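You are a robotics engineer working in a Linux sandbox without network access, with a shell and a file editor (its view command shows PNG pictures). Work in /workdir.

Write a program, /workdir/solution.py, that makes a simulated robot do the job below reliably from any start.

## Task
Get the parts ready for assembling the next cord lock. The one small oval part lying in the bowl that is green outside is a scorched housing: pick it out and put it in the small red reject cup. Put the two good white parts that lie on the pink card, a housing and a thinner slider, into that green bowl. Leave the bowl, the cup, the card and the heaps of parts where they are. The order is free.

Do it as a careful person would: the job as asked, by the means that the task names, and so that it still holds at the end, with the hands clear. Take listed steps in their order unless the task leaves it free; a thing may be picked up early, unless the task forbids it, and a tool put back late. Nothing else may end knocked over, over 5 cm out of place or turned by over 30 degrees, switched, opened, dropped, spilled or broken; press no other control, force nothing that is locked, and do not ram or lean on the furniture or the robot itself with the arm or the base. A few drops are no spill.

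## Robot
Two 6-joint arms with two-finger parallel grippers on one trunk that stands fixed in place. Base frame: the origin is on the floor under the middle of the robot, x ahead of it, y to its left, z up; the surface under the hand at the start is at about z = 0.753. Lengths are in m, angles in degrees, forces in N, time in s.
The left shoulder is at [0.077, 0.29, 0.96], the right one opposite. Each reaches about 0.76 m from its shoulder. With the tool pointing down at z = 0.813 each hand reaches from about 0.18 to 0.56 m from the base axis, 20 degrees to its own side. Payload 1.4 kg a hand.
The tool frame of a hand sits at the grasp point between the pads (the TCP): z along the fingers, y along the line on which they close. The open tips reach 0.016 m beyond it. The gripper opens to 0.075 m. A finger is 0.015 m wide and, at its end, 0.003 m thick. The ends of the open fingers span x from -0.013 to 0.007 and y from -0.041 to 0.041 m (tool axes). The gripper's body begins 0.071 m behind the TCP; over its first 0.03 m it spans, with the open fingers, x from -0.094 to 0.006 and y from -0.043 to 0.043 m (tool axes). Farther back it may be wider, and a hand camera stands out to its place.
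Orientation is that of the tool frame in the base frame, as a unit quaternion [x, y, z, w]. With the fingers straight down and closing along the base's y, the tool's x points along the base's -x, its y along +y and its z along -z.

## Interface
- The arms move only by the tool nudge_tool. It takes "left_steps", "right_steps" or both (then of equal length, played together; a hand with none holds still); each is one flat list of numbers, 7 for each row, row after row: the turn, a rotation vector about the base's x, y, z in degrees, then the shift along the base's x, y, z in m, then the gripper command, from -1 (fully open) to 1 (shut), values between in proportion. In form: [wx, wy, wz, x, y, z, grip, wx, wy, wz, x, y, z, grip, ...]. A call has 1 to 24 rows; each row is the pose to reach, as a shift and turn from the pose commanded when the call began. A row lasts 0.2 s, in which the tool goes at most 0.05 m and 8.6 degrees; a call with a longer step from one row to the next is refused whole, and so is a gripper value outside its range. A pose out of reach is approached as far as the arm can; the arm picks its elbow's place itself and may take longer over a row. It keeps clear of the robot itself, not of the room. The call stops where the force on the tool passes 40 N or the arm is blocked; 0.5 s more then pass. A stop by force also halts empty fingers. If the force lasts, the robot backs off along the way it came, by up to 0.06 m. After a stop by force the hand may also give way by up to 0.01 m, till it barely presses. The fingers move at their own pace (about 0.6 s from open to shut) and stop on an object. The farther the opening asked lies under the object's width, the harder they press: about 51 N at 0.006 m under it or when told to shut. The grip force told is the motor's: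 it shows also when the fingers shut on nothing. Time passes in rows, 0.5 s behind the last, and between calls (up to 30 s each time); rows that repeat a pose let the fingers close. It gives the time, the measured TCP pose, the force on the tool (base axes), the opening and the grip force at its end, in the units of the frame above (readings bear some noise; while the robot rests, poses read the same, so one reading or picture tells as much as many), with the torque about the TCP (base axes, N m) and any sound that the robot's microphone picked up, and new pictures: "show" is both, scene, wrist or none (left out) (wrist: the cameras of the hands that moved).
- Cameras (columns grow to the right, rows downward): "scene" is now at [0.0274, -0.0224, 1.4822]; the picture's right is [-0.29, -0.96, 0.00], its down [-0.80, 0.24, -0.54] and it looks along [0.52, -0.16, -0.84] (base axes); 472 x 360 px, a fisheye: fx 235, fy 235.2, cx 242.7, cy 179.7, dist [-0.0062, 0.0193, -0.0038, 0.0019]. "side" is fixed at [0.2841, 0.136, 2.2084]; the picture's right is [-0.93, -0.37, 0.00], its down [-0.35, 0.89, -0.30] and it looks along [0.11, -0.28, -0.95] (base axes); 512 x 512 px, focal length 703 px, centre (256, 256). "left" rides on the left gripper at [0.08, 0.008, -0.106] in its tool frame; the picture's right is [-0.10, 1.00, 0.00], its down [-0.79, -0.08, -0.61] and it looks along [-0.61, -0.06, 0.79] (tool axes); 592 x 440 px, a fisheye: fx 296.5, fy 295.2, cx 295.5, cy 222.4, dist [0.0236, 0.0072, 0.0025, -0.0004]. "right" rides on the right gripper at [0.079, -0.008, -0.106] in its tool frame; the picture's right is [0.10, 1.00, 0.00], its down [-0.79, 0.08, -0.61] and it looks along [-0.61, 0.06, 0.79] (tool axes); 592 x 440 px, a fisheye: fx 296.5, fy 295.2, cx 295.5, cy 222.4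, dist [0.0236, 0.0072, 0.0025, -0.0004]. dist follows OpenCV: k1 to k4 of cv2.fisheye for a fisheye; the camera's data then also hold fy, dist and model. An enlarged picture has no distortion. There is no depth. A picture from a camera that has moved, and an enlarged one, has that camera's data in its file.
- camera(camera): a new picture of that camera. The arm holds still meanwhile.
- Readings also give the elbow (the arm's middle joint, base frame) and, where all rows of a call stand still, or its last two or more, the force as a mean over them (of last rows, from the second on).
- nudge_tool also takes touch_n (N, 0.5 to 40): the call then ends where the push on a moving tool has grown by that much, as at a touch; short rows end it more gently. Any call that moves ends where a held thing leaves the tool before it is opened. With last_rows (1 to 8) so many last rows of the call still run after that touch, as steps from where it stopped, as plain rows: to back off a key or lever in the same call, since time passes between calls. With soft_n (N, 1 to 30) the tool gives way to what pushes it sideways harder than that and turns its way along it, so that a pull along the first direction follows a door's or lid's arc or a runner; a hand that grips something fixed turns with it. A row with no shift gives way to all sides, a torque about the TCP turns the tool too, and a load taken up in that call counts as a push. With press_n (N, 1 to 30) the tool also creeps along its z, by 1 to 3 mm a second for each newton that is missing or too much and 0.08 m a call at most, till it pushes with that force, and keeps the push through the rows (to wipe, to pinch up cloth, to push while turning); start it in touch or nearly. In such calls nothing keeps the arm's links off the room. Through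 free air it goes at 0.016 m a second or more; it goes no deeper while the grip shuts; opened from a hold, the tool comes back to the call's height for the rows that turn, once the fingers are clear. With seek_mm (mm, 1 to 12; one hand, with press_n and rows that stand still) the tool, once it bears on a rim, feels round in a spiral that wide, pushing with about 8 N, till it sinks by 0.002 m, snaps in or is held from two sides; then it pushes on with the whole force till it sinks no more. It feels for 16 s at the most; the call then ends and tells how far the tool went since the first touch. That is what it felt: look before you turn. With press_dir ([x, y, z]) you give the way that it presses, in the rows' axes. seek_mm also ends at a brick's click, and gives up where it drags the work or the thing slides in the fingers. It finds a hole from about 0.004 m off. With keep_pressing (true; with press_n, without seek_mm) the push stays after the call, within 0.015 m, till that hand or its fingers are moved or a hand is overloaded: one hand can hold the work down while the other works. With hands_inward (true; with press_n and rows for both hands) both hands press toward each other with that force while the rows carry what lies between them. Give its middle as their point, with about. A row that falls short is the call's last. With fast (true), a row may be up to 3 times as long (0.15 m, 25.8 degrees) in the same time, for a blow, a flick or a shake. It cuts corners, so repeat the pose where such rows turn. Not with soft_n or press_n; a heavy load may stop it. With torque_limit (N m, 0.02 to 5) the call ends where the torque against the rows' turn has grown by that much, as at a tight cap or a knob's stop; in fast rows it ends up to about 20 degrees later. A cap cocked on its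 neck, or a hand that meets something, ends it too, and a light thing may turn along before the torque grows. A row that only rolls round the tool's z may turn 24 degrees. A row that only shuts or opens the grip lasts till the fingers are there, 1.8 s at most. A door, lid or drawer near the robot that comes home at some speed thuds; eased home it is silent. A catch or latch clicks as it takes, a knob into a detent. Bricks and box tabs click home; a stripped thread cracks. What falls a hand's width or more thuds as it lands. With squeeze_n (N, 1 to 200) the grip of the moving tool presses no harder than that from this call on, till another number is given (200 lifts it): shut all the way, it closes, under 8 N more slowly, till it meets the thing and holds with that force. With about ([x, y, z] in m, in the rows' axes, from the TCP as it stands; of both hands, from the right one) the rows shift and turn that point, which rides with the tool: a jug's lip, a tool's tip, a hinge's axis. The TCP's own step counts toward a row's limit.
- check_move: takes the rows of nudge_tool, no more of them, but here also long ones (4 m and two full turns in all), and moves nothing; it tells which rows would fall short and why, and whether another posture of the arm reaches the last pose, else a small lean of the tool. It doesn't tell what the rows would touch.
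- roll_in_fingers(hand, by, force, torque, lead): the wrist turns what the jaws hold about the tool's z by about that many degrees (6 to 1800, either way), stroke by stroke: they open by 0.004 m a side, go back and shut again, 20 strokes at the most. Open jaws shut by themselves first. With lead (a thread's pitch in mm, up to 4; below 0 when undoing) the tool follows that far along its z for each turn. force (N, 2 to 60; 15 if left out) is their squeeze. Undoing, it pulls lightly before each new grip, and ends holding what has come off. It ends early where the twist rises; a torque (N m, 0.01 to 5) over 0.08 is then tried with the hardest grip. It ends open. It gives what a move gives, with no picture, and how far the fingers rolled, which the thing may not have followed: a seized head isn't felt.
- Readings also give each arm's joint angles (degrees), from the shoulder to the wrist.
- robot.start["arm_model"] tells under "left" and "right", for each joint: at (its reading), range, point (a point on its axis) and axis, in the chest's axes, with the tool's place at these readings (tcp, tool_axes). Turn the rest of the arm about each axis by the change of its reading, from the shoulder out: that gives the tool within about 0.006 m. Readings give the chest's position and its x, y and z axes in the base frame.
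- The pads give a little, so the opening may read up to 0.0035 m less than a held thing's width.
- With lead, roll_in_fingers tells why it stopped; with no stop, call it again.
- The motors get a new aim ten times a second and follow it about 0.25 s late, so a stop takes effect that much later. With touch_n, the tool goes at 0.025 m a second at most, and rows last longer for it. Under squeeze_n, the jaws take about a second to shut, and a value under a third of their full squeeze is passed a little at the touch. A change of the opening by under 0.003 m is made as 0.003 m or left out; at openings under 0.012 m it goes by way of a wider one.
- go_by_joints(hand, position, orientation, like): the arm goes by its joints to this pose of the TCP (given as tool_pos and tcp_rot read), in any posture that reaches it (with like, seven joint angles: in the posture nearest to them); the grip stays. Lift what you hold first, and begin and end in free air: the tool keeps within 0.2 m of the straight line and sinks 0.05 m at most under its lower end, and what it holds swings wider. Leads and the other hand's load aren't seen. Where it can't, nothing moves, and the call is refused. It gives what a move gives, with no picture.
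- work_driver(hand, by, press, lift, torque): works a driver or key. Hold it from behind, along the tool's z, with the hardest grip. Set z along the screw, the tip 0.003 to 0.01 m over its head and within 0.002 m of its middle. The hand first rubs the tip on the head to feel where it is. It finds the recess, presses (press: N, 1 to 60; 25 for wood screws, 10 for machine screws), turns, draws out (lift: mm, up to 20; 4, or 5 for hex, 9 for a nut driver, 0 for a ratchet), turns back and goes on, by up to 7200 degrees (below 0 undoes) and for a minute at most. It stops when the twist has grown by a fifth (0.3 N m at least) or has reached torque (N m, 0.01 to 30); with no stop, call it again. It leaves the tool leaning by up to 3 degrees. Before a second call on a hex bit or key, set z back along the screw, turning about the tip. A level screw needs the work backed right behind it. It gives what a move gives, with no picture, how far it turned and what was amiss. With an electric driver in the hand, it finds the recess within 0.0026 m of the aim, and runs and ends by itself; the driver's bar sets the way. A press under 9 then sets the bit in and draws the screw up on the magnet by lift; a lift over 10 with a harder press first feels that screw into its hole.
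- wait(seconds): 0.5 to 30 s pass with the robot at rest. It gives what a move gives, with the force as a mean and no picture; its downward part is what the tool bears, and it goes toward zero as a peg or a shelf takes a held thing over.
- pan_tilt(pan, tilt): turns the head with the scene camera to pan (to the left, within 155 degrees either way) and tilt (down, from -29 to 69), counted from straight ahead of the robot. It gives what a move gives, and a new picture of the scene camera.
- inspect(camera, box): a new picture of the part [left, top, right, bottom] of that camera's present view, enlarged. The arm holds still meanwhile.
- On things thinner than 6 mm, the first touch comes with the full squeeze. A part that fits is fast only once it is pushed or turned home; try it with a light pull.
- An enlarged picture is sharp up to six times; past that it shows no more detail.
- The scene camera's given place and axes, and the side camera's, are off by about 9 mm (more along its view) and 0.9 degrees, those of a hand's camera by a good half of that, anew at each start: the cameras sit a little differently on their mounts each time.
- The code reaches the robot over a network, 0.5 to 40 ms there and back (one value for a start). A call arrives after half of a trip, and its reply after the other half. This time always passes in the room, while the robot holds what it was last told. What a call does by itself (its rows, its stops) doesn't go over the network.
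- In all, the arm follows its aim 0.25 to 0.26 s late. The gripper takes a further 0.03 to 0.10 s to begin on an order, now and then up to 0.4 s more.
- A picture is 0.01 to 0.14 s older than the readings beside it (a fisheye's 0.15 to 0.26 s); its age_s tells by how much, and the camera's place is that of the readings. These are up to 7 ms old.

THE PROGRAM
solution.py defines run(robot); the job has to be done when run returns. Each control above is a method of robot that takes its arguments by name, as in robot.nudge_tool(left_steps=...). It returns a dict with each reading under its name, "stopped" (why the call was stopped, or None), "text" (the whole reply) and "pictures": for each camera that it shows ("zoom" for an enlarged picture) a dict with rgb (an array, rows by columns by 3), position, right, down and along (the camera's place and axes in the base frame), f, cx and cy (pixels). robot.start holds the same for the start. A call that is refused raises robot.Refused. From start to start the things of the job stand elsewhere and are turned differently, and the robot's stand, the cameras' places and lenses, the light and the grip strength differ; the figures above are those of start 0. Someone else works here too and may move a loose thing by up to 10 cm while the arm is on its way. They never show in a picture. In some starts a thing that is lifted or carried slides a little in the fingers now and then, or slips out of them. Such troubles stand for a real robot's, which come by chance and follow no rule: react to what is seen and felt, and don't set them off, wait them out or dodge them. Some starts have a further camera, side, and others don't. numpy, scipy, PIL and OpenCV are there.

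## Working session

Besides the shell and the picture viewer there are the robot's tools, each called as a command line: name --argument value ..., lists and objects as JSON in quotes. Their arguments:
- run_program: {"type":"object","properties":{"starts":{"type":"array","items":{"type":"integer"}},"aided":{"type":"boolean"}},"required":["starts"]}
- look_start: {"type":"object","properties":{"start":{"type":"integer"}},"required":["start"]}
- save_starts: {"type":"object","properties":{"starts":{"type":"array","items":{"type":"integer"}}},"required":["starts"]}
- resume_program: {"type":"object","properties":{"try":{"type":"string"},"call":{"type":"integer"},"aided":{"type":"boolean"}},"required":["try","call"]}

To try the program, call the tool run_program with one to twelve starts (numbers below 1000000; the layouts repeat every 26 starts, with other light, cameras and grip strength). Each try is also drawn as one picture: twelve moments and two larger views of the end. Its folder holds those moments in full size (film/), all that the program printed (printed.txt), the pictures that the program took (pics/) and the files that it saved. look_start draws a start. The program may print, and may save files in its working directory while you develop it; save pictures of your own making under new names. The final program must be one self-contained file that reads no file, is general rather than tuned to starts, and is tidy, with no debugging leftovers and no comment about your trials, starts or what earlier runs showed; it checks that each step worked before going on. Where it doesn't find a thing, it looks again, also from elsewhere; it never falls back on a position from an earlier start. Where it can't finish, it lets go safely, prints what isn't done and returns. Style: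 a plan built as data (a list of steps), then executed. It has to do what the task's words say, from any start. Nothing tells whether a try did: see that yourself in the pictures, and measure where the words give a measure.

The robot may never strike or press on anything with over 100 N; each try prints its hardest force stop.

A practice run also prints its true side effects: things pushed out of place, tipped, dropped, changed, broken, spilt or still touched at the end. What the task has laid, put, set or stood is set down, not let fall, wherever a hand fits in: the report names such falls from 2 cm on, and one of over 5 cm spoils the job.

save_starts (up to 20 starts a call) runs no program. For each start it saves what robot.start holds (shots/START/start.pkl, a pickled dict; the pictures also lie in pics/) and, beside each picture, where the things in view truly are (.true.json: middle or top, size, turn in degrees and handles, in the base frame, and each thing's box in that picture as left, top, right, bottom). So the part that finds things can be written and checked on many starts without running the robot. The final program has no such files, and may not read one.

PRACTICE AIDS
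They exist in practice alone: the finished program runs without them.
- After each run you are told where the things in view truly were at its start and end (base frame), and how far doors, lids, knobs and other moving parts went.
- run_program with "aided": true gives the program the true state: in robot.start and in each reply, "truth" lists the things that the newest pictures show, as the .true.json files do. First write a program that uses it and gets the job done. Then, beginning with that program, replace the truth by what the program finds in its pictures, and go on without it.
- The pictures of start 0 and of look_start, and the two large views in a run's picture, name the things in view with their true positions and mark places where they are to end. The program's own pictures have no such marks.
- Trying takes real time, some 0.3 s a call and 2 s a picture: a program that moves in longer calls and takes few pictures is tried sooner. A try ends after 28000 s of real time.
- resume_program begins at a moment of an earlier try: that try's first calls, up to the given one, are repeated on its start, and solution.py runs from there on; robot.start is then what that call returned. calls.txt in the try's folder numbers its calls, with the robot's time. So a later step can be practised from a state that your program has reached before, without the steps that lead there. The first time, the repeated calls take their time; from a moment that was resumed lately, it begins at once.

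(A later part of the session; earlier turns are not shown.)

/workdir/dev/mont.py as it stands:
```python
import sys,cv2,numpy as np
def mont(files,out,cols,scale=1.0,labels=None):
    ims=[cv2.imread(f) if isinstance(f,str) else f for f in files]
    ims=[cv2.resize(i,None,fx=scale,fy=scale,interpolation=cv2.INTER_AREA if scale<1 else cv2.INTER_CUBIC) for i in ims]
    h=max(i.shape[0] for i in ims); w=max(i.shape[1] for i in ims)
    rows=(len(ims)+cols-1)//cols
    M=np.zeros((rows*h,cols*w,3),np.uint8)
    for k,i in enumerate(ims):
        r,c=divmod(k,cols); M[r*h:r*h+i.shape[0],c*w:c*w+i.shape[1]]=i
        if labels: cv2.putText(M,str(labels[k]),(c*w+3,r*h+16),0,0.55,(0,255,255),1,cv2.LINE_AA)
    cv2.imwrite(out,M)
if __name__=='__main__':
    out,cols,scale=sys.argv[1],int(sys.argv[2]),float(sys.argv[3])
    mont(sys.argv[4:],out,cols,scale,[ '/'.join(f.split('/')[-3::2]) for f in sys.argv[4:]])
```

View /workdir/dev/m1.png

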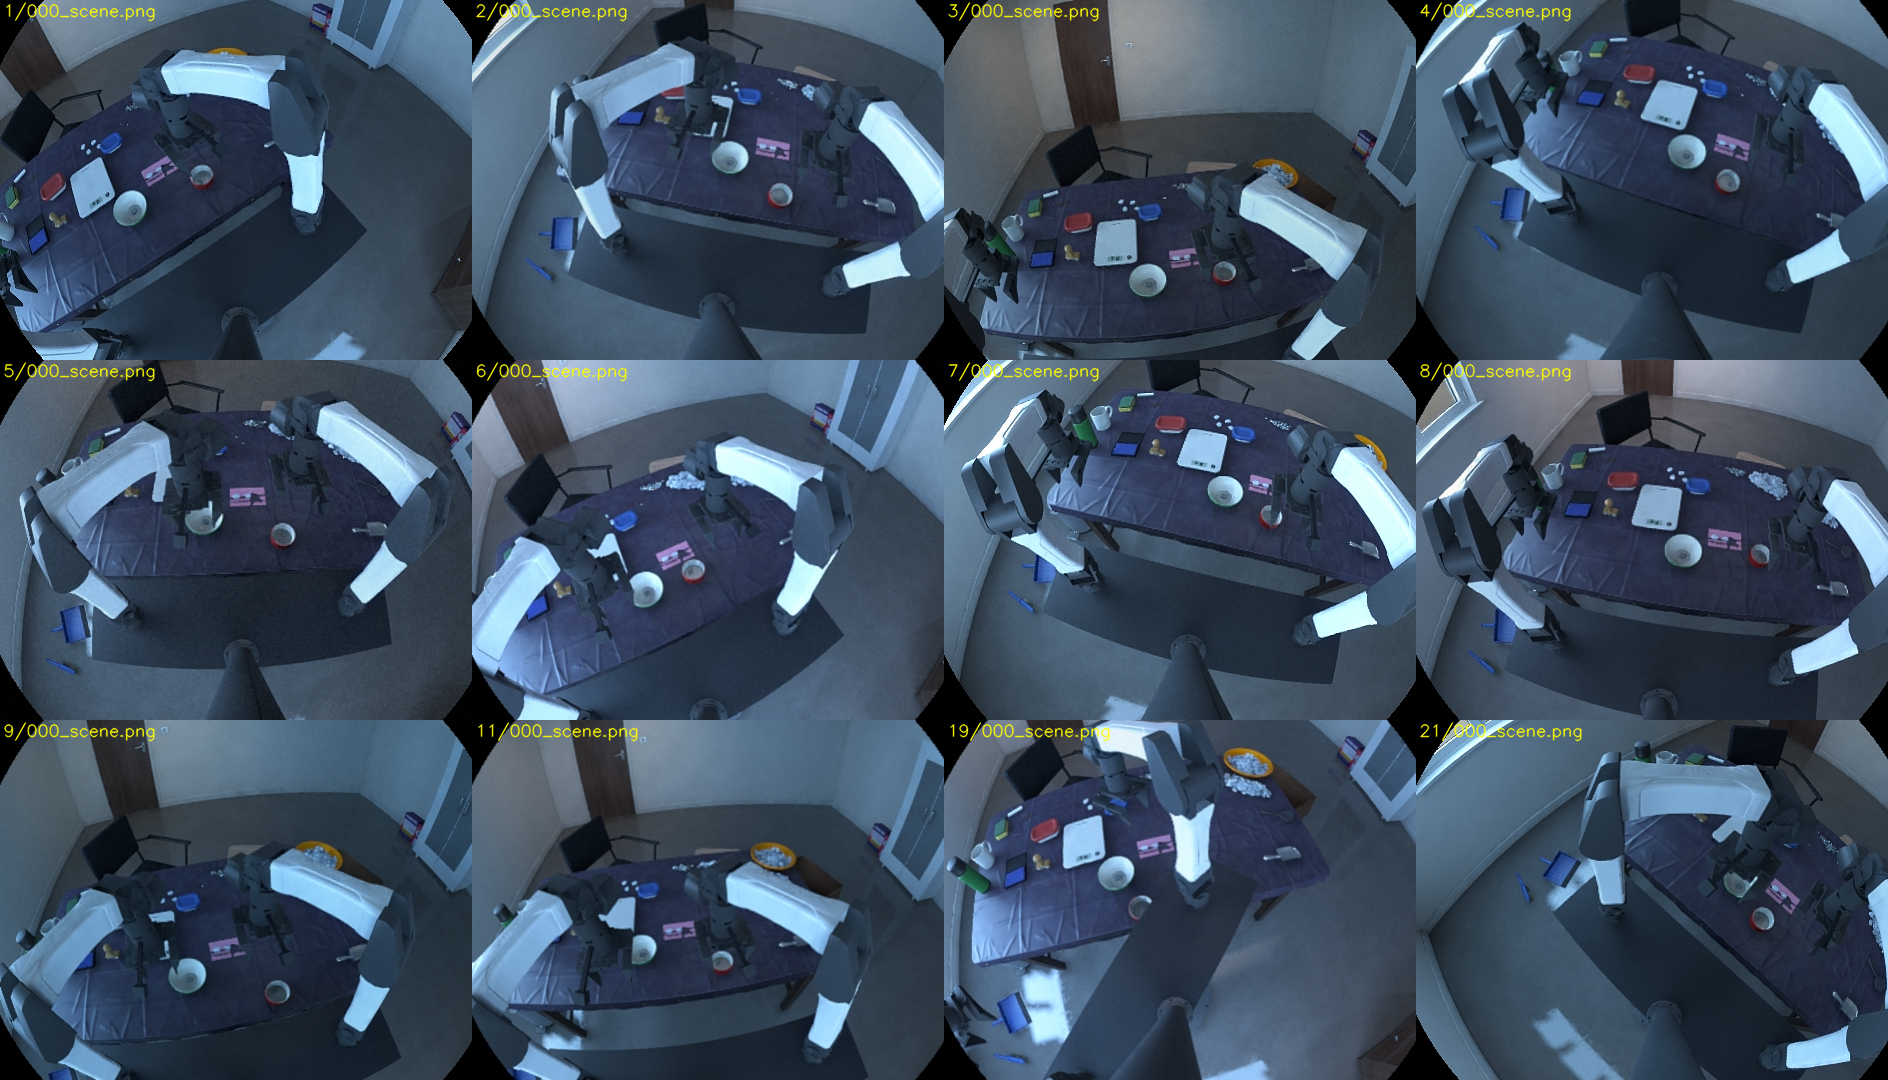

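View /workdir/dev/m2.png

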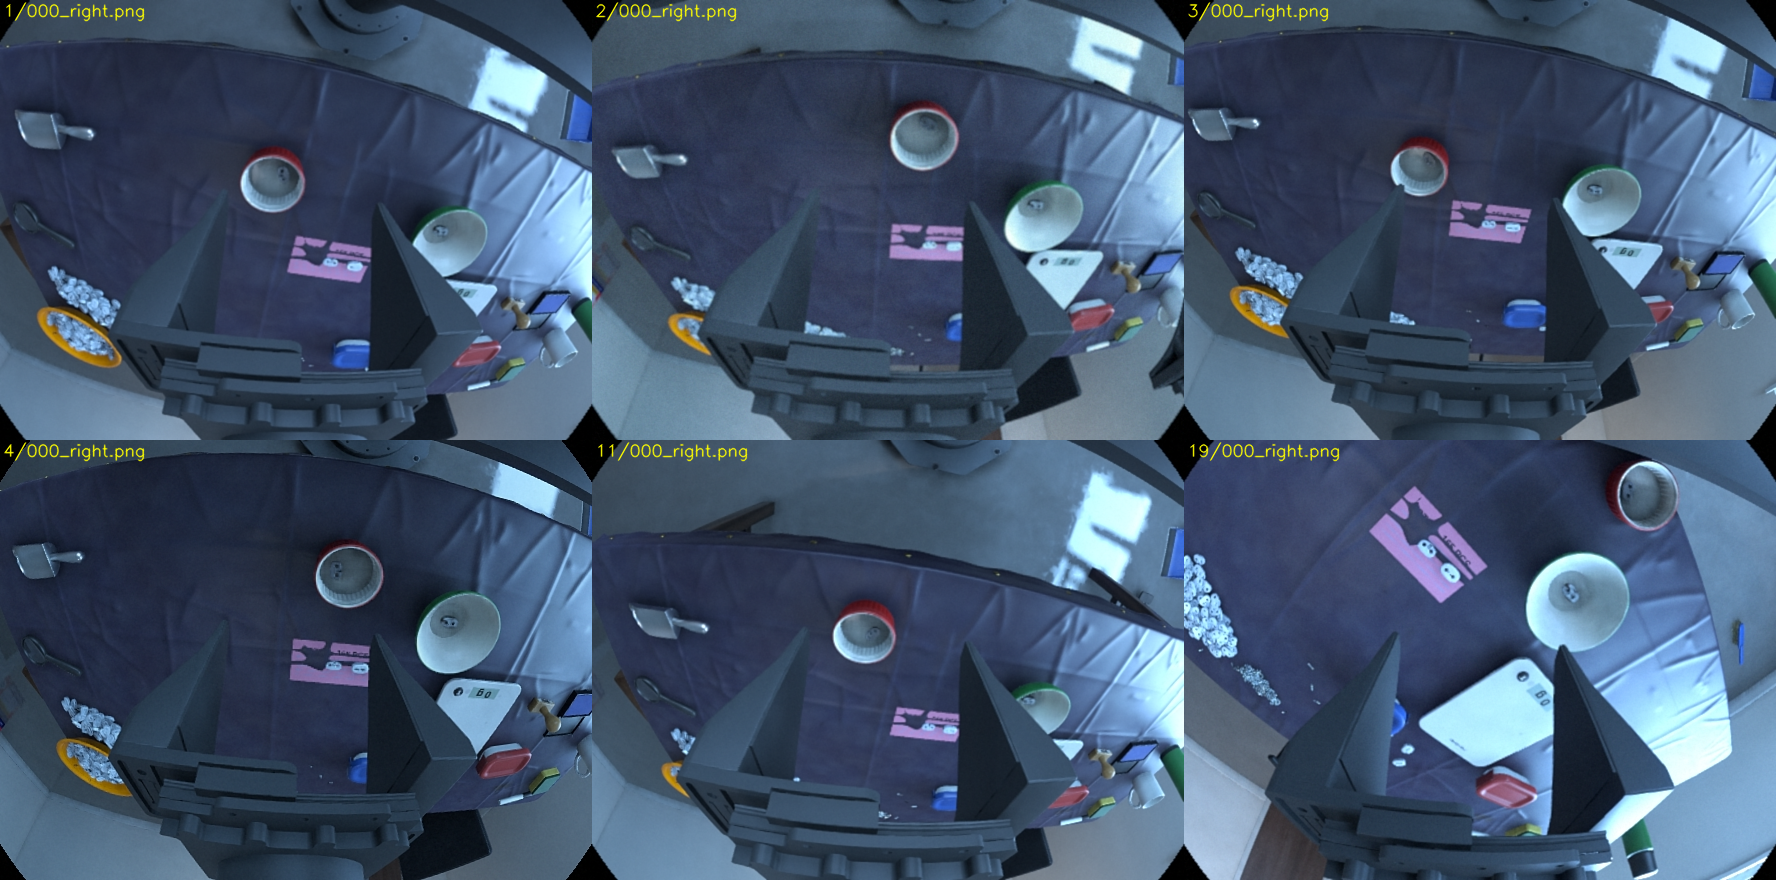

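```bash
cd /workdir; cat > dev/kin.py <<'E'
import numpy as np, pickle
from scipy.spatial.transform import Rotation as Rot
def unit(v):
    v=np.asarray(v,float); return v/np.linalg.norm(v)
def rot(v):
    v=np.asarray(v,float); a=np.linalg.norm(v)
    if a<1e-12: return np.eye(3)
    k=v/a; K=np.array([[0,-k[2],k[1]],[k[2],0,-k[0]],[-k[1],k[0],0]])
    return np.eye(3)+np.sin(a)*K+(1-np.cos(a))*K@K
def rv(R): return Rot.from_matrix(R).as_rotvec()
J=[0,1,3,4,5,6]
class Arm:
    def __init__(s,start,side):
        m=start['arm_model'][side]
        A=np.array(start['chest axes']).T; c=np.array(start['chest position'])
        s.at=np.radians(m['at'])[J]; s.lim=np.radians(m['range'])[J]
        s.pt=np.array(m['point'])[J]@A.T+c
        s.ax=np.array([unit(a) for a in np.array(m['axis'])[J]@A.T])
        s.tcp=A@m['tcp']+c; s.R=Rot.from_matrix(A@np.array(m['tool_axes']).T).as_matrix()
    def fk(s,q,full=False):
        R=np.eye(3); t=np.zeros(3); P=[];X=[]
        for i in range(6):
            P.append(R@s.pt[i]+t); X.append(R@s.ax[i])
            Ri=rot(s.ax[i]*(q[i]-s.at[i]))
            t=t+R@(s.pt[i]-Ri@s.pt[i]); R=R@Ri
        if full: return R@s.tcp+t,R@s.R,np.array(P),np.array(X)
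        return R@s.tcp+t,R@s.R
    def ik(s,p,R,q=None,n=60):
        q=s.at.copy() if q is None else q.copy()
        for _ in range(n):
            pp,RR,P,X=s.fk(q,True)
            e=np.r_[p-pp,0.2*rv(R@RR.T)]
            if np.linalg.norm(e)<1e-4: return q
            Jm=np.r_[np.cross(X,pp-P).T,0.2*X.T]
            d=Jm.T@np.linalg.solve(Jm@Jm.T+1e-5*np.eye(6),e)
            d*=min(1,0.4/np.abs(d).max())
            q=np.clip(q+d,s.lim[:,0],s.lim[:,1])
        return None
DOWN=np.diag([-1.,1,-1])
def grip_rot(yaw,lean,roll=0):
    return rot([0,0,np.radians(yaw)])@rot([0,-np.radians(lean),0])@rot([np.radians(roll),0,0])@DOWN
if __name__=='__main__':
    st=pickle.load(open('shots/0/start.pkl','rb'))
    np.set_printoptions(precision=1,suppress=True,linewidth=150)
    for side,p in [('right',(0.53,-0.06,0.767)),('right',(0.53,-0.01,0.767)),('right',(0.58,-0.06,0.767)),('left',(0.63,0.04,0.767)),('left',(0.631,0.0,0.767)),('right',(0.43,0.05,0.774)),('right',(0.43,0.1,0.774)),('right',(0.48,0.05,0.774))]:
        a=Arm(st,side); print(side,p)
        for yaw in range(-120,121,15):
            for lean in sorted(range(-50,60,5),key=abs):
                q=a.ik(np.array(p),grip_rot(yaw,lean))
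                if q is not None:
                    print('  yaw',yaw,'lean',lean,np.degrees(q)); break
E
python3 dev/kin.py
```

```text
right (0.53, -0.06, 0.767)
  yaw -90 lean 0 [ 22.6  67.   49.6  63.4  90.  112.6]
  yaw -75 lean 0 [22.3 71.6 40.5 68.  90.  97.3]
  yaw -60 lean 0 [22.3 79.1 25.3 75.6 90.  82.3]
  yaw -45 lean 10 [25.5 75.7 31.  69.9 99.4 70.3]
  yaw -30 lean 10 [25.7 76.  30.5 67.8 98.2 55.3]
  yaw -15 lean 10 [26.  76.3 30.  66.2 96.5 40.6]
  yaw 0 lean 10 [26.3 76.5 29.6 64.9 94.4 26. ]
  yaw 15 lean 10 [26.7 76.7 29.3 64.2 92.  11.6]
  yaw 30 lean 10 [27.1 76.7 29.2 64.1 89.5 -2.8]
  yaw 45 lean 10 [ 27.5  76.6  29.4  64.5  87.  -17.2]
  yaw 60 lean 10 [ 27.8  76.4  29.7  65.4  84.7 -31.7]
  yaw 75 lean 10 [ 28.2  76.1  30.3  66.7  82.7 -46.4]
  yaw 90 lean 10 [ 28.4  75.9  30.7  68.6  81.2 -61.2]
  yaw 105 lean 5 [ 30.1  80.6  21.6  76.6  85.2 -74.8]
  yaw 120 lean 0 [ 31.8  75.4  32.8  71.8  90.  -88.2]
right (0.53, -0.01, 0.767)
  yaw -90 lean 0 [ 27.6  77.8  27.8  74.3  90.  117.6]
  yaw -75 lean -10 [24.2 81.9 21.9 74.6 80.1 99.4]
  yaw -45 lean 40 [ 39.2  81.7  22.4  71.1 129.8  82.5]
  yaw -30 lean 20 [ 33.1  80.8  20.9  68.9 107.8  61.6]
  yaw -15 lean 20 [ 32.8  73.3  36.2  56.7 104.7  46.1]
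  yaw 0 lean 20 [ 32.5  70.1  43.   49.8 100.6  30.9]
  yaw 15 lean 15 [31.7 81.3 20.1 64.2 94.3 16.2]
  yaw 30 lean 15 [31.6 80.1 22.6 62.3 90.4  1.6]
  yaw 45 lean 15 [ 31.6  80.8  21.1  63.5  86.6 -12.9]
  yaw 60 lean 20 [ 30.9  69.5  44.2  48.7  80.4 -27.6]
  yaw 75 lean 20 [ 30.5  72.4  38.2  54.9  76.1 -42.7]
  yaw 90 lean 20 [ 30.2  78.1  26.4  65.1  72.8 -58.1]
  yaw 105 lean 30 [ 27.1  79.5  24.6  69.   60.7 -76.1]
right (0.58, -0.06, 0.767)
  yaw -90 lean -20 [ 15.2  80.4  28.3  65.8  70.7 106.2]
  yaw -45 lean 45 [ 33.2  82.2  23.2  63.  133.8  73.6]
  yaw -30 lean 30 [ 28.6  75.2  34.   54.1 115.3  54.8]
  yaw -15 lean 25 [ 26.8  74.3  35.3  51.3 106.4  39. ]
  yaw 0 lean 25 [ 26.1  70.1  44.1  43.1 100.7  24. ]
  yaw 15 lean 20 [25.  79.9 23.6 56.8 93.4  9.4]
  yaw 30 lean 20 [24.6 79.4 24.6 56.1 88.2 -5.1]
  yaw 45 lean 20 [ 24.2  83.6  15.9  61.7  83.  -19.6]
  yaw 60 lean 25 [ 22.9  72.6  38.7  48.3  75.2 -34.4]
  yaw 75 lean 25 [ 22.3  81.5  20.4  62.3  70.4 -49.9]
  yaw 90 lean 35 [ 19.1  81.8  21.3  64.   57.2 -67. ]
left (0.63, 0.04, 0.767)
  yaw -75 lean 50 [ 16.8  79.7  32.5  35.7  49.4 -46. ]
  yaw -60 lean 40 [ 20.3  77.8  32.9  36.4  65.7 -32.5]
  yaw -45 lean 35 [ 22.5  79.5  28.3  39.3  77.3 -18.8]
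  yaw -30 lean 35 [24.  75.6 36.4 33.1 86.5 -4.9]
  yaw -15 lean 35 [25.6 76.1 35.3 34.  96.   8.7]
  yaw 0 lean 35 [ 27.   82.6  21.8  43.6 105.1  22.7]
  yaw 15 lean 40 [ 29.2  82.6  22.9  43.4 116.6  36.7]
  yaw 30 lean 55 [ 33.7  81.   31.9  34.7 137.2  49.2]
left (0.631, 0.0, 0.767)
  yaw -75 lean 55 [ 19.6  81.1  33.   26.9  47.6 -39.7]
  yaw -60 lean 45 [ 23.1  78.4  34.4  28.5  64.9 -27.9]
  yaw -45 lean 40 [ 25.6  79.1  31.4  31.2  77.7 -15.1]
  yaw -30 lean 40 [27.5 76.  37.8 26.1 88.4 -2. ]
  yaw -15 lean 40 [29.4 77.6 34.6 28.7 99.2 11.1]
  yaw 0 lean 45 [ 31.8  75.6  40.5  23.6 111.9  23.7]
  yaw 15 lean 50 [ 34.5  81.3  30.2  30.7 125.6  36.9]
right (0.43, 0.05, 0.774)
  yaw -75 lean 0 [ 38.8  60.3  61.2  58.6  90.  113.9]
  yaw -60 lean 0 [38.5 63.6 54.7 61.7 90.  98.5]
  yaw -45 lean 0 [38.5 67.6 46.7 65.7 90.  83.5]
  yaw -30 lean 0 [38.8 72.8 36.4 70.8 90.  68.8]
  yaw -15 lean 0 [39.4 82.8 16.1 81.1 90.  54.4]
  yaw 0 lean 5 [41.2 74.2 32.9 69.1 93.3 41.1]
  yaw 15 lean 5 [41.9 76.7 27.8 71.  92.3 26.8]
  yaw 30 lean 5 [42.7 78.9 23.3 72.8 91.1 12.6]
  yaw 45 lean 5 [43.5 79.7 21.7 73.6 89.9 -1.5]
  yaw 60 lean 5 [ 44.3  78.5  24.2  72.5  88.6 -15.6]
  yaw 75 lean 5 [ 45.   76.2  28.9  70.6  87.5 -29.8]
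  yaw 90 lean 5 [ 45.7  73.6  34.1  68.7  86.5 -44.2]
  yaw 105 lean 0 [ 47.6  78.9  24.1  77.   90.  -57.4]
  yaw 120 lean 0 [ 48.1  71.5  39.   69.5  90.  -71.9]
right (0.43, 0.1, 0.774)
  yaw -75 lean -5 [ 41.7  68.3  46.4  63.   85.5 116.8]
  yaw -60 lean 0 [ 42.7  82.2  17.4  80.4  90.  102.7]
  yaw -30 lean 25 [ 50.4  81.9  17.3  76.3 114.6  79.4]
  yaw -15 lean 20 [ 48.7  74.1  32.9  63.8 107.9  62.3]
  yaw 0 lean 15 [ 47.2  78.6  23.7  67.4 101.   46.3]
  yaw 15 lean 15 [47.2 75.5 30.1 61.6 97.9 31.4]
  yaw 30 lean 15 [47.2 74.1 33.1 58.5 94.4 16.7]
  yaw 45 lean 15 [47.2 73.6 34.1 57.3 90.6  2.2]
  yaw 60 lean 15 [ 47.2  73.8  33.6  58.   86.7 -12.4]
  yaw 75 lean 15 [ 47.2  74.9  31.2  60.5  83.1 -27. ]
  yaw 90 lean 15 [ 47.2  77.4  26.2  65.3  79.9 -41.8]
  yaw 105 lean 20 [ 45.8  72.3  36.5  60.6  72.9 -57.6]
  yaw 120 lean 20 [ 45.6  82.5  15.8  76.1  70.8 -73.4]
right (0.48, 0.05, 0.774)
  yaw -75 lean 0 [ 35.4  77.   27.9  75.1  90.  110.5]
  yaw -30 lean 20 [ 41.3  81.7  17.4  74.3 108.9  70.2]
  yaw -15 lean 20 [ 41.1  72.4  36.4  59.8 106.5  54.5]
  yaw 0 lean 15 [39.8 78.7 23.5 66.2 99.5 38.9]
  yaw 15 lean 15 [39.8 76.  29.1 61.2 96.2 24.1]
  yaw 30 lean 15 [39.8 74.9 31.3 58.9 92.5  9.5]
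  yaw 45 lean 15 [39.8 74.8 31.6 58.6 88.7 -5. ]
  yaw 60 lean 15 [ 39.8  75.6  30.   60.3  84.9 -19.6]
  yaw 75 lean 15 [ 39.7  77.5  26.   64.2  81.4 -34.3]
  yaw 90 lean 20 [ 38.5  71.   39.3  56.9  74.5 -49.7]
  yaw 105 lean 20 [ 38.3  77.   27.   67.8  71.7 -65.4]
```

```bash
cd /workdir; cat > dev/lib0.py <<'E'
LOG=[]
class Rob:
    def __init__(s,robot):
        s.r=robot; s.last=robot.start; s.cmd={}; s.grip={}
        for h in('left','right'):
            s.cmd[h]=s.pose(h); s.grip[h]=-1.0
        LOG.append(('start',{},robot.start,None))
    def pose(s,h):
        return np.array(s.last[h+'_tool_pos']),Rot.from_quat(s.last[h+'_tcp_rot']).as_matrix()
    def call(s,name,tag='',**k):
        r=getattr(s.r,name)(**k)
        if 'left_tool_pos' in r: s.last={**s.last,**r}
        LOG.append((name+':'+tag,k,r,dict(s.cmd)))
        return r
    def move(s,h,p=None,R=None,op=None,step=0.03,hold=1,tag='',**k):
        p0,R0=s.cmd[h]
        p=p0 if p is None else np.array(p,float); R=R0 if R is None else R
        if op is not None: s.grip[h]=1-2*op/0.075
        w=np.degrees(rv(R@R0.T)); d=p-p0
        n=int(max(1,np.ceil(np.linalg.norm(d)/step),np.ceil(np.linalg.norm(w)/8)))
        n=min(n,24-hold)
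        rows=[]
        for i in list(range(1,n+1))+[n]*hold: rows+=list(w*i/n)+list(d*i/n)+[s.grip[h]]
        s.cmd[h]=(p,R)
        r=s.call('nudge_tool',tag,**{h+'_steps':[float(x) for x in rows]},**k)
        pm,Rm=s.pose(h)
        print(tag,'t',r['time_s'],'cmd',np.round(p,4),'err mm',np.round((pm-p)*1000,1),'deg',np.round(np.degrees(rv(Rm@R.T)),1),'F',r[h+'_contact_force'],'op',r[h+'_opening'],r[h+'_gripper_force'],r['stopped'])
        return r
def save():
    pickle.dump(LOG,open('log.pkl','wb'))
def find(truth,name,near=None):
    c=[t for t in truth if t['name']==name]
    if near is not None: c.sort(key=lambda t:np.linalg.norm(np.array(t['centre'][:2])-near[:2]))
    return c[0]
E
cat > dev/e1.py <<'E'
def run(robot):
    try: go(robot)
    finally: save()
def go(robot):
    r=Rob(robot)
    print(type(robot.start.get('truth')), str(robot.start.get('truth'))[:300])
    h='right'
    r.move('left',[0.3,0.35,1.0])
    for op in (0.075,0.05,0.03,0.015,0.0):
        r.move(h,op=op,hold=4,show='wrist',tag='open')
    z=r.call('inspect','tips',camera=h,box=[246,150,346,250])
    print(z['text'], {k:v for k,v in z['pictures']['zoom'].items() if k!='rgb'})
    r.move(h,op=0.04,hold=4,show='wrist',tag='open')
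    z=r.call('inspect','tips',camera=h,box=[216,140,376,260])
    R=grip_rot(20,20)
    r.move(h,[0.47,-0.10,0.90],R,show='wrist',tag='high')
    r.move(h,[0.51,-0.08,0.84],R,show='wrist',tag='mid')
    r.call('inspect','mid',camera=h,box=[196,60,396,260])
    R=grip_rot(0,20)
    r.move(h,[0.53,-0.08,0.80],R,show='wrist',tag='low')
    r.call('inspect','low',camera=h,box=[196,80,396,280])
    r.call('inspect','scene',camera='scene',box=[150,130,300,250])
    r.call('camera','side',camera='side')
    r.call('inspect','side',camera='side',box=[130,230,330,430])
    r.move(h,[0.50,-0.08,0.88],R,tag='up')
    R=grip_rot(30,15)
    r.move(h,[0.42,0.04,0.88],R,show='wrist',tag='bowl')
    r.move(h,[0.43,0.05,0.83],R,show='wrist',tag='bowl')
    r.call('inspect','bowl',camera=h,box=[196,60,396,260])
    r.move(h,[0.42,0.04,0.88],R,tag='up')
    R=grip_rot(30,0)
    r.move(h,[0.31,-0.125,0.88],R,show='wrist',tag='cup')
    r.move(h,[0.31,-0.125,0.83],R,show='wrist',tag='cup')
    r.call('inspect','cup',camera=h,box=[196,60,396,260])
    print(r.r.check_move(right_steps=[0,0,0,0.4,0,0,-1])['text'])
E
cat > dev/mk.sh <<'E'
#!/bin/bash
cd /workdir; (sed '/^if __name__/,$d' dev/kin.py; cat dev/lib0.py "$@") > solution.py
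E
chmod +x dev/mk.sh; dev/mk.sh dev/e1.py
```

```text
(no output)
```

run_program --starts '[0]' --aided true

```text
start 0: the program ran to its end; ended at 27 s after 26 calls; force stops 0; side effects: none; picture: runs/003_start0/film.png
truly, at the start (base frame, m): scorched cord lock housing middle [0.43, 0.05, 0.761], turned 90.0 degrees; reject cup middle [0.309, -0.125, 0.768], turned 66.0 degrees; cord lock housing middle [0.53, -0.06, 0.754], turned 90.0 degrees; weighing bowl middle [0.43, 0.05, 0.775], turned 90.0 degrees; cord lock slider middle [0.531, -0.1, 0.753], turned 90.0 degrees; cord lock housing middle [0.77, -0.613, 0.768], turned 10.0 degrees; cord lock housing middle [0.745, -0.606, 0.766], turned -152.0 degrees; cord lock housing middle [0.759, -0.588, 0.769], turned 123.0 degrees; cord lock housing middle [0.783, -0.588, 0.767], turned 174.0 degrees; cord lock housing middle [0.742, -0.579, 0.765], turned 139.0 degrees; cord lock housing middle [0.712, -0.606, 0.759], turned -32.0 degrees; cord lock housing middle [0.764, -0.565, 0.77], turned 23.0 degrees; cord lock housing middle [0.752, -0.536, 0.757], turned -139.0 degrees; cord lock housing middle [0.742, -0.557, 0.76], turned 6.0 degrees; cord lock housing middle [0.725, -0.614, 0.768], turned 114.0 degrees; cord lock housing middle [0.759, -0.532, 0.763], turned -93.0 degrees
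truly, at the end (base frame, m): scorched cord lock housing middle [0.43, 0.05, 0.761], turned 90.0 degrees; reject cup middle [0.309, -0.125, 0.768], turned 66.0 degrees; cord lock housing middle [0.53, -0.06, 0.754], turned 90.0 degrees; weighing bowl middle [0.43, 0.05, 0.775], turned 90.0 degrees; cord lock housing middle [0.77, -0.613, 0.768], turned 10.0 degrees; cord lock housing middle [0.745, -0.606, 0.766], turned -152.0 degrees; cord lock housing middle [0.759, -0.588, 0.769], turned 123.0 degrees; cord lock housing middle [0.783, -0.588, 0.767], turned 174.0 degrees; cord lock housing middle [0.742, -0.579, 0.765], turned 139.0 degrees; cord lock housing middle [0.712, -0.606, 0.759], turned -32.0 degrees; cord lock housing middle [0.764, -0.565, 0.77], turned 23.0 degrees; cord lock housing middle [0.752, -0.536, 0.757], turned -139.0 degrees; cord lock housing middle [0.757, -0.553, 0.753], turned -58.0 degrees; cord lock housing middle [0.742, -0.557, 0.76], turned 6.0 degrees; cord lock housing middle [0.725, -0.614, 0.768], turned 114.0 degrees; cord lock housing middle [0.759, -0.532, 0.763], turned -93.0 degrees
, 0.764]}, {'name': 'reject cup', 'centre': [0.309, -0.125, 0.768], 'size': [0.08, 0.078, 0.036], 'yaw': 66.0, 'tilt': 0, 'foot_top_z': [0.75, 0.786]}, {'
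 t 2.4 cmd [0.3  0.35 1.  ] err mm [-0.6 -1.2 -1.6] deg [0.5 0.2 0.1] F [-0.8, 0.0, -0.7] op 0.075 0.1 None
open t 3.9 cmd [ 0.2856 -0.1718  0.9942] err mm [ 0.  -0.1  0. ] deg [-0.   0.  -0.1] F [-0.4, 0.3, 0.0] op 0.075 0.0 None
open t 5.7 cmd [ 0.2856 -0.1718  0.9942] err mm [ 0.1 -0.2  0. ] deg [-0.   0.  -0.1] F [-0.2, -0.8, 0.6] op 0.0499 0.1 None
open t 7.4 cmd [ 0.2856 -0.1718  0.9942] err mm [ 0.1 -0.3  0. ] deg [-0.   0.  -0.1] F [-0.4, 0.3, -0.8] op 0.0301 0.1 None
open t 9.2 cmd [ 0.2856 -0.1718  0.9942] err mm [ 0.1 -0.3  0. ] deg [-0.   0.  -0.1] F [0.4, 0.1, 0.5] op 0.015 0.2 None
open t 10.9 cmd [ 0.2856 -0.1718  0.9942] err mm [ 0.1 -0.3  0. ] deg [-0.   0.  -0.1] F [-0.3, -0.1, 0.1] op 0.0 38.9 None
5.75 times; it has an f, cx and cy of its own {'position': array([ 0.2063, -0.1816,  1.1011]), 'right': array([-0.0975,  0.9953,  0.0073]), 'down': array([0.7887, 0.0728, 0.6105]), 'along': array([ 0.607 ,  0.0653, -0.792 ]), 'f': 1705.3, 'cx': 292.8, 'cy': 430.3, 'age_s': 0.199}
open t 12.9 cmd [ 0.2856 -0.1718  0.9942] err mm [ 0.1 -0.3  0. ] deg [-0.   0.  -0.1] F [0.4, 0.3, -0.7] op 0.04 0.1 None
high t 15.3 cmd [ 0.47 -0.1   0.9 ] err mm [-3.2 -1.5  2.9] deg [ 0.1  0.3 -0.7] F [-5.9, -2.5, -1.2] op 0.04 0.0 None
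mid t 16.7 cmd [ 0.51 -0.08  0.84] err mm [-1.5 -1.9  4. ] deg [ 0.1  0.1 -0.6] F [-3.9, -0.9, 1.0] op 0.04 0.0 None
low t 18.1 cmd [ 0.53 -0.08  0.8 ] err mm [-1.8  1.4  4.1] deg [ 0.4 -0.   0.3] F [-9.6, -5.2, 1.2] op 0.04 0.0 None
up t 19.6 cmd [ 0.5  -0.08  0.88] err mm [ 1.8 -3.3 -6.1] deg [0.  0.7 0. ] F [-0.1, -1.8, 0.0] op 0.04 0.1 None
bowl t 21.4 cmd [0.42 0.04 0.88] err mm [ 1.7 -1.8  4.6] deg [ 0.4 -0.2 -0.6] F [-5.9, -6.7, -3.1] op 0.04 0.0 None
bowl t 22.5 cmd [0.43 0.05 0.83] err mm [ 2.  -2.7  6.6] deg [ 0.2 -0.2 -0.7] F [-2.8, -2.2, 2.2] op 0.04 0.1 None
up t 23.7 cmd [0.42 0.04 0.88] err mm [-0.5 -3.6 -8.2] deg [-0.9  0.9 -0.5] F [0.7, 0.2, -1.6] op 0.04 0.0 None
cup t 25.8 cmd [ 0.31  -0.125  0.88 ] err mm [ 1.3  2.8 -2.3] deg [-0.4  0.  -0.3] F [2.0, 2.8, -0.6] op 0.04 0.0 None
cup t 27.0 cmd [ 0.31  -0.125  0.83 ] err mm [1.3 2.6 4.5] deg [ 0.1 -0.7 -0.3] F [-0.2, 0.9, 1.4] op 0.04 0.0 None
right hand would fall short: row 1 (row 1: joint 4 at its end (1 is at the shoulder); short by 0.201 m and 0.0 degrees; no clear posture reaches the last pose from here)
```

```bash
cd /workdir; ls runs/003_start0 runs/003_start0/pics; cat runs/003_start0/calls.txt | head -40; cd runs/003_start0/pics; python3 /workdir/dev/mont.py /workdir/dev/m1.png 3 1 $(ls *.png | sed 's#^#./x/../#' | sed 's#./x/../##' | head -0) 2>/dev/null; true
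```

```text
runs/003_start0:
calls.txt
film
film.png
log.pkl
pics
printed.txt
solution.py

runs/003_start0/pics:
000_left.json
000_left.png
000_right.json
000_right.png
000_scene.json
000_scene.png
000_side.json
000_side.png
002_right.json
002_right.png
003_right.json
003_right.png
005_right.json
005_right.png
006_right.json
006_right.png
007_right.json
007_right.png
009_zoom.json
009_zoom.png
010_right.json
010_right.png
011_zoom.json
011_zoom.png
012_right.json
012_right.png
013_right.json
013_right.png
015_zoom.json
015_zoom.png
016_right.json
016_right.png
017_zoom.json
017_zoom.png
018_zoom.json
018_zoom.png
019_side.json
019_side.png
020_zoom.json
020_zoom.png
022_right.json
022_right.png
023_right.json
023_right.png
025_zoom.json
025_zoom.png
027_right.json
027_right.png
028_right.json
028_right.png
029_zoom.json
029_zoom.png
1 2.4 s nudge_tool
2 3.9 s nudge_tool
3 5.7 s nudge_tool
4 7.4 s nudge_tool
5 9.2 s nudge_tool
6 10.9 s nudge_tool
7 11.0 s inspect
8 12.9 s nudge_tool
9 13.0 s inspect
10 15.3 s nudge_tool
11 16.7 s nudge_tool
12 16.7 s inspect
13 18.1 s nudge_tool
14 18.1 s inspect
15 18.2 s inspect
16 18.2 s camera
17 18.3 s inspect
18 19.6 s nudge_tool
19 21.4 s nudge_tool
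20 22.5 s nudge_tool
21 22.5 s inspect
22 23.7 s nudge_tool
23 25.8 s nudge_tool
24 27.0 s nudge_tool
25 27.0 s inspect
26 27.1 s check_move
```

```bash
cd /workdir/runs/003_start0/pics; python3 /workdir/dev/mont.py /workdir/dev/m1.png 3 1 002_right.png 005_right.png 007_right.png 009_zoom.png 010_right.png 011_zoom.png; python3 /workdir/dev/mont.py /workdir/dev/m2.png 3 1 012_right.png 013_right.png 015_zoom.png 016_right.png 017_zoom.png 020_zoom.png;  python3 /workdir/dev/mont.py /workdir/dev/m3.png 3 1 022_right.png 023_right.png 025_zoom.png 027_right.png 028_right.png 029_zoom.png
```

```text
(no output)
```

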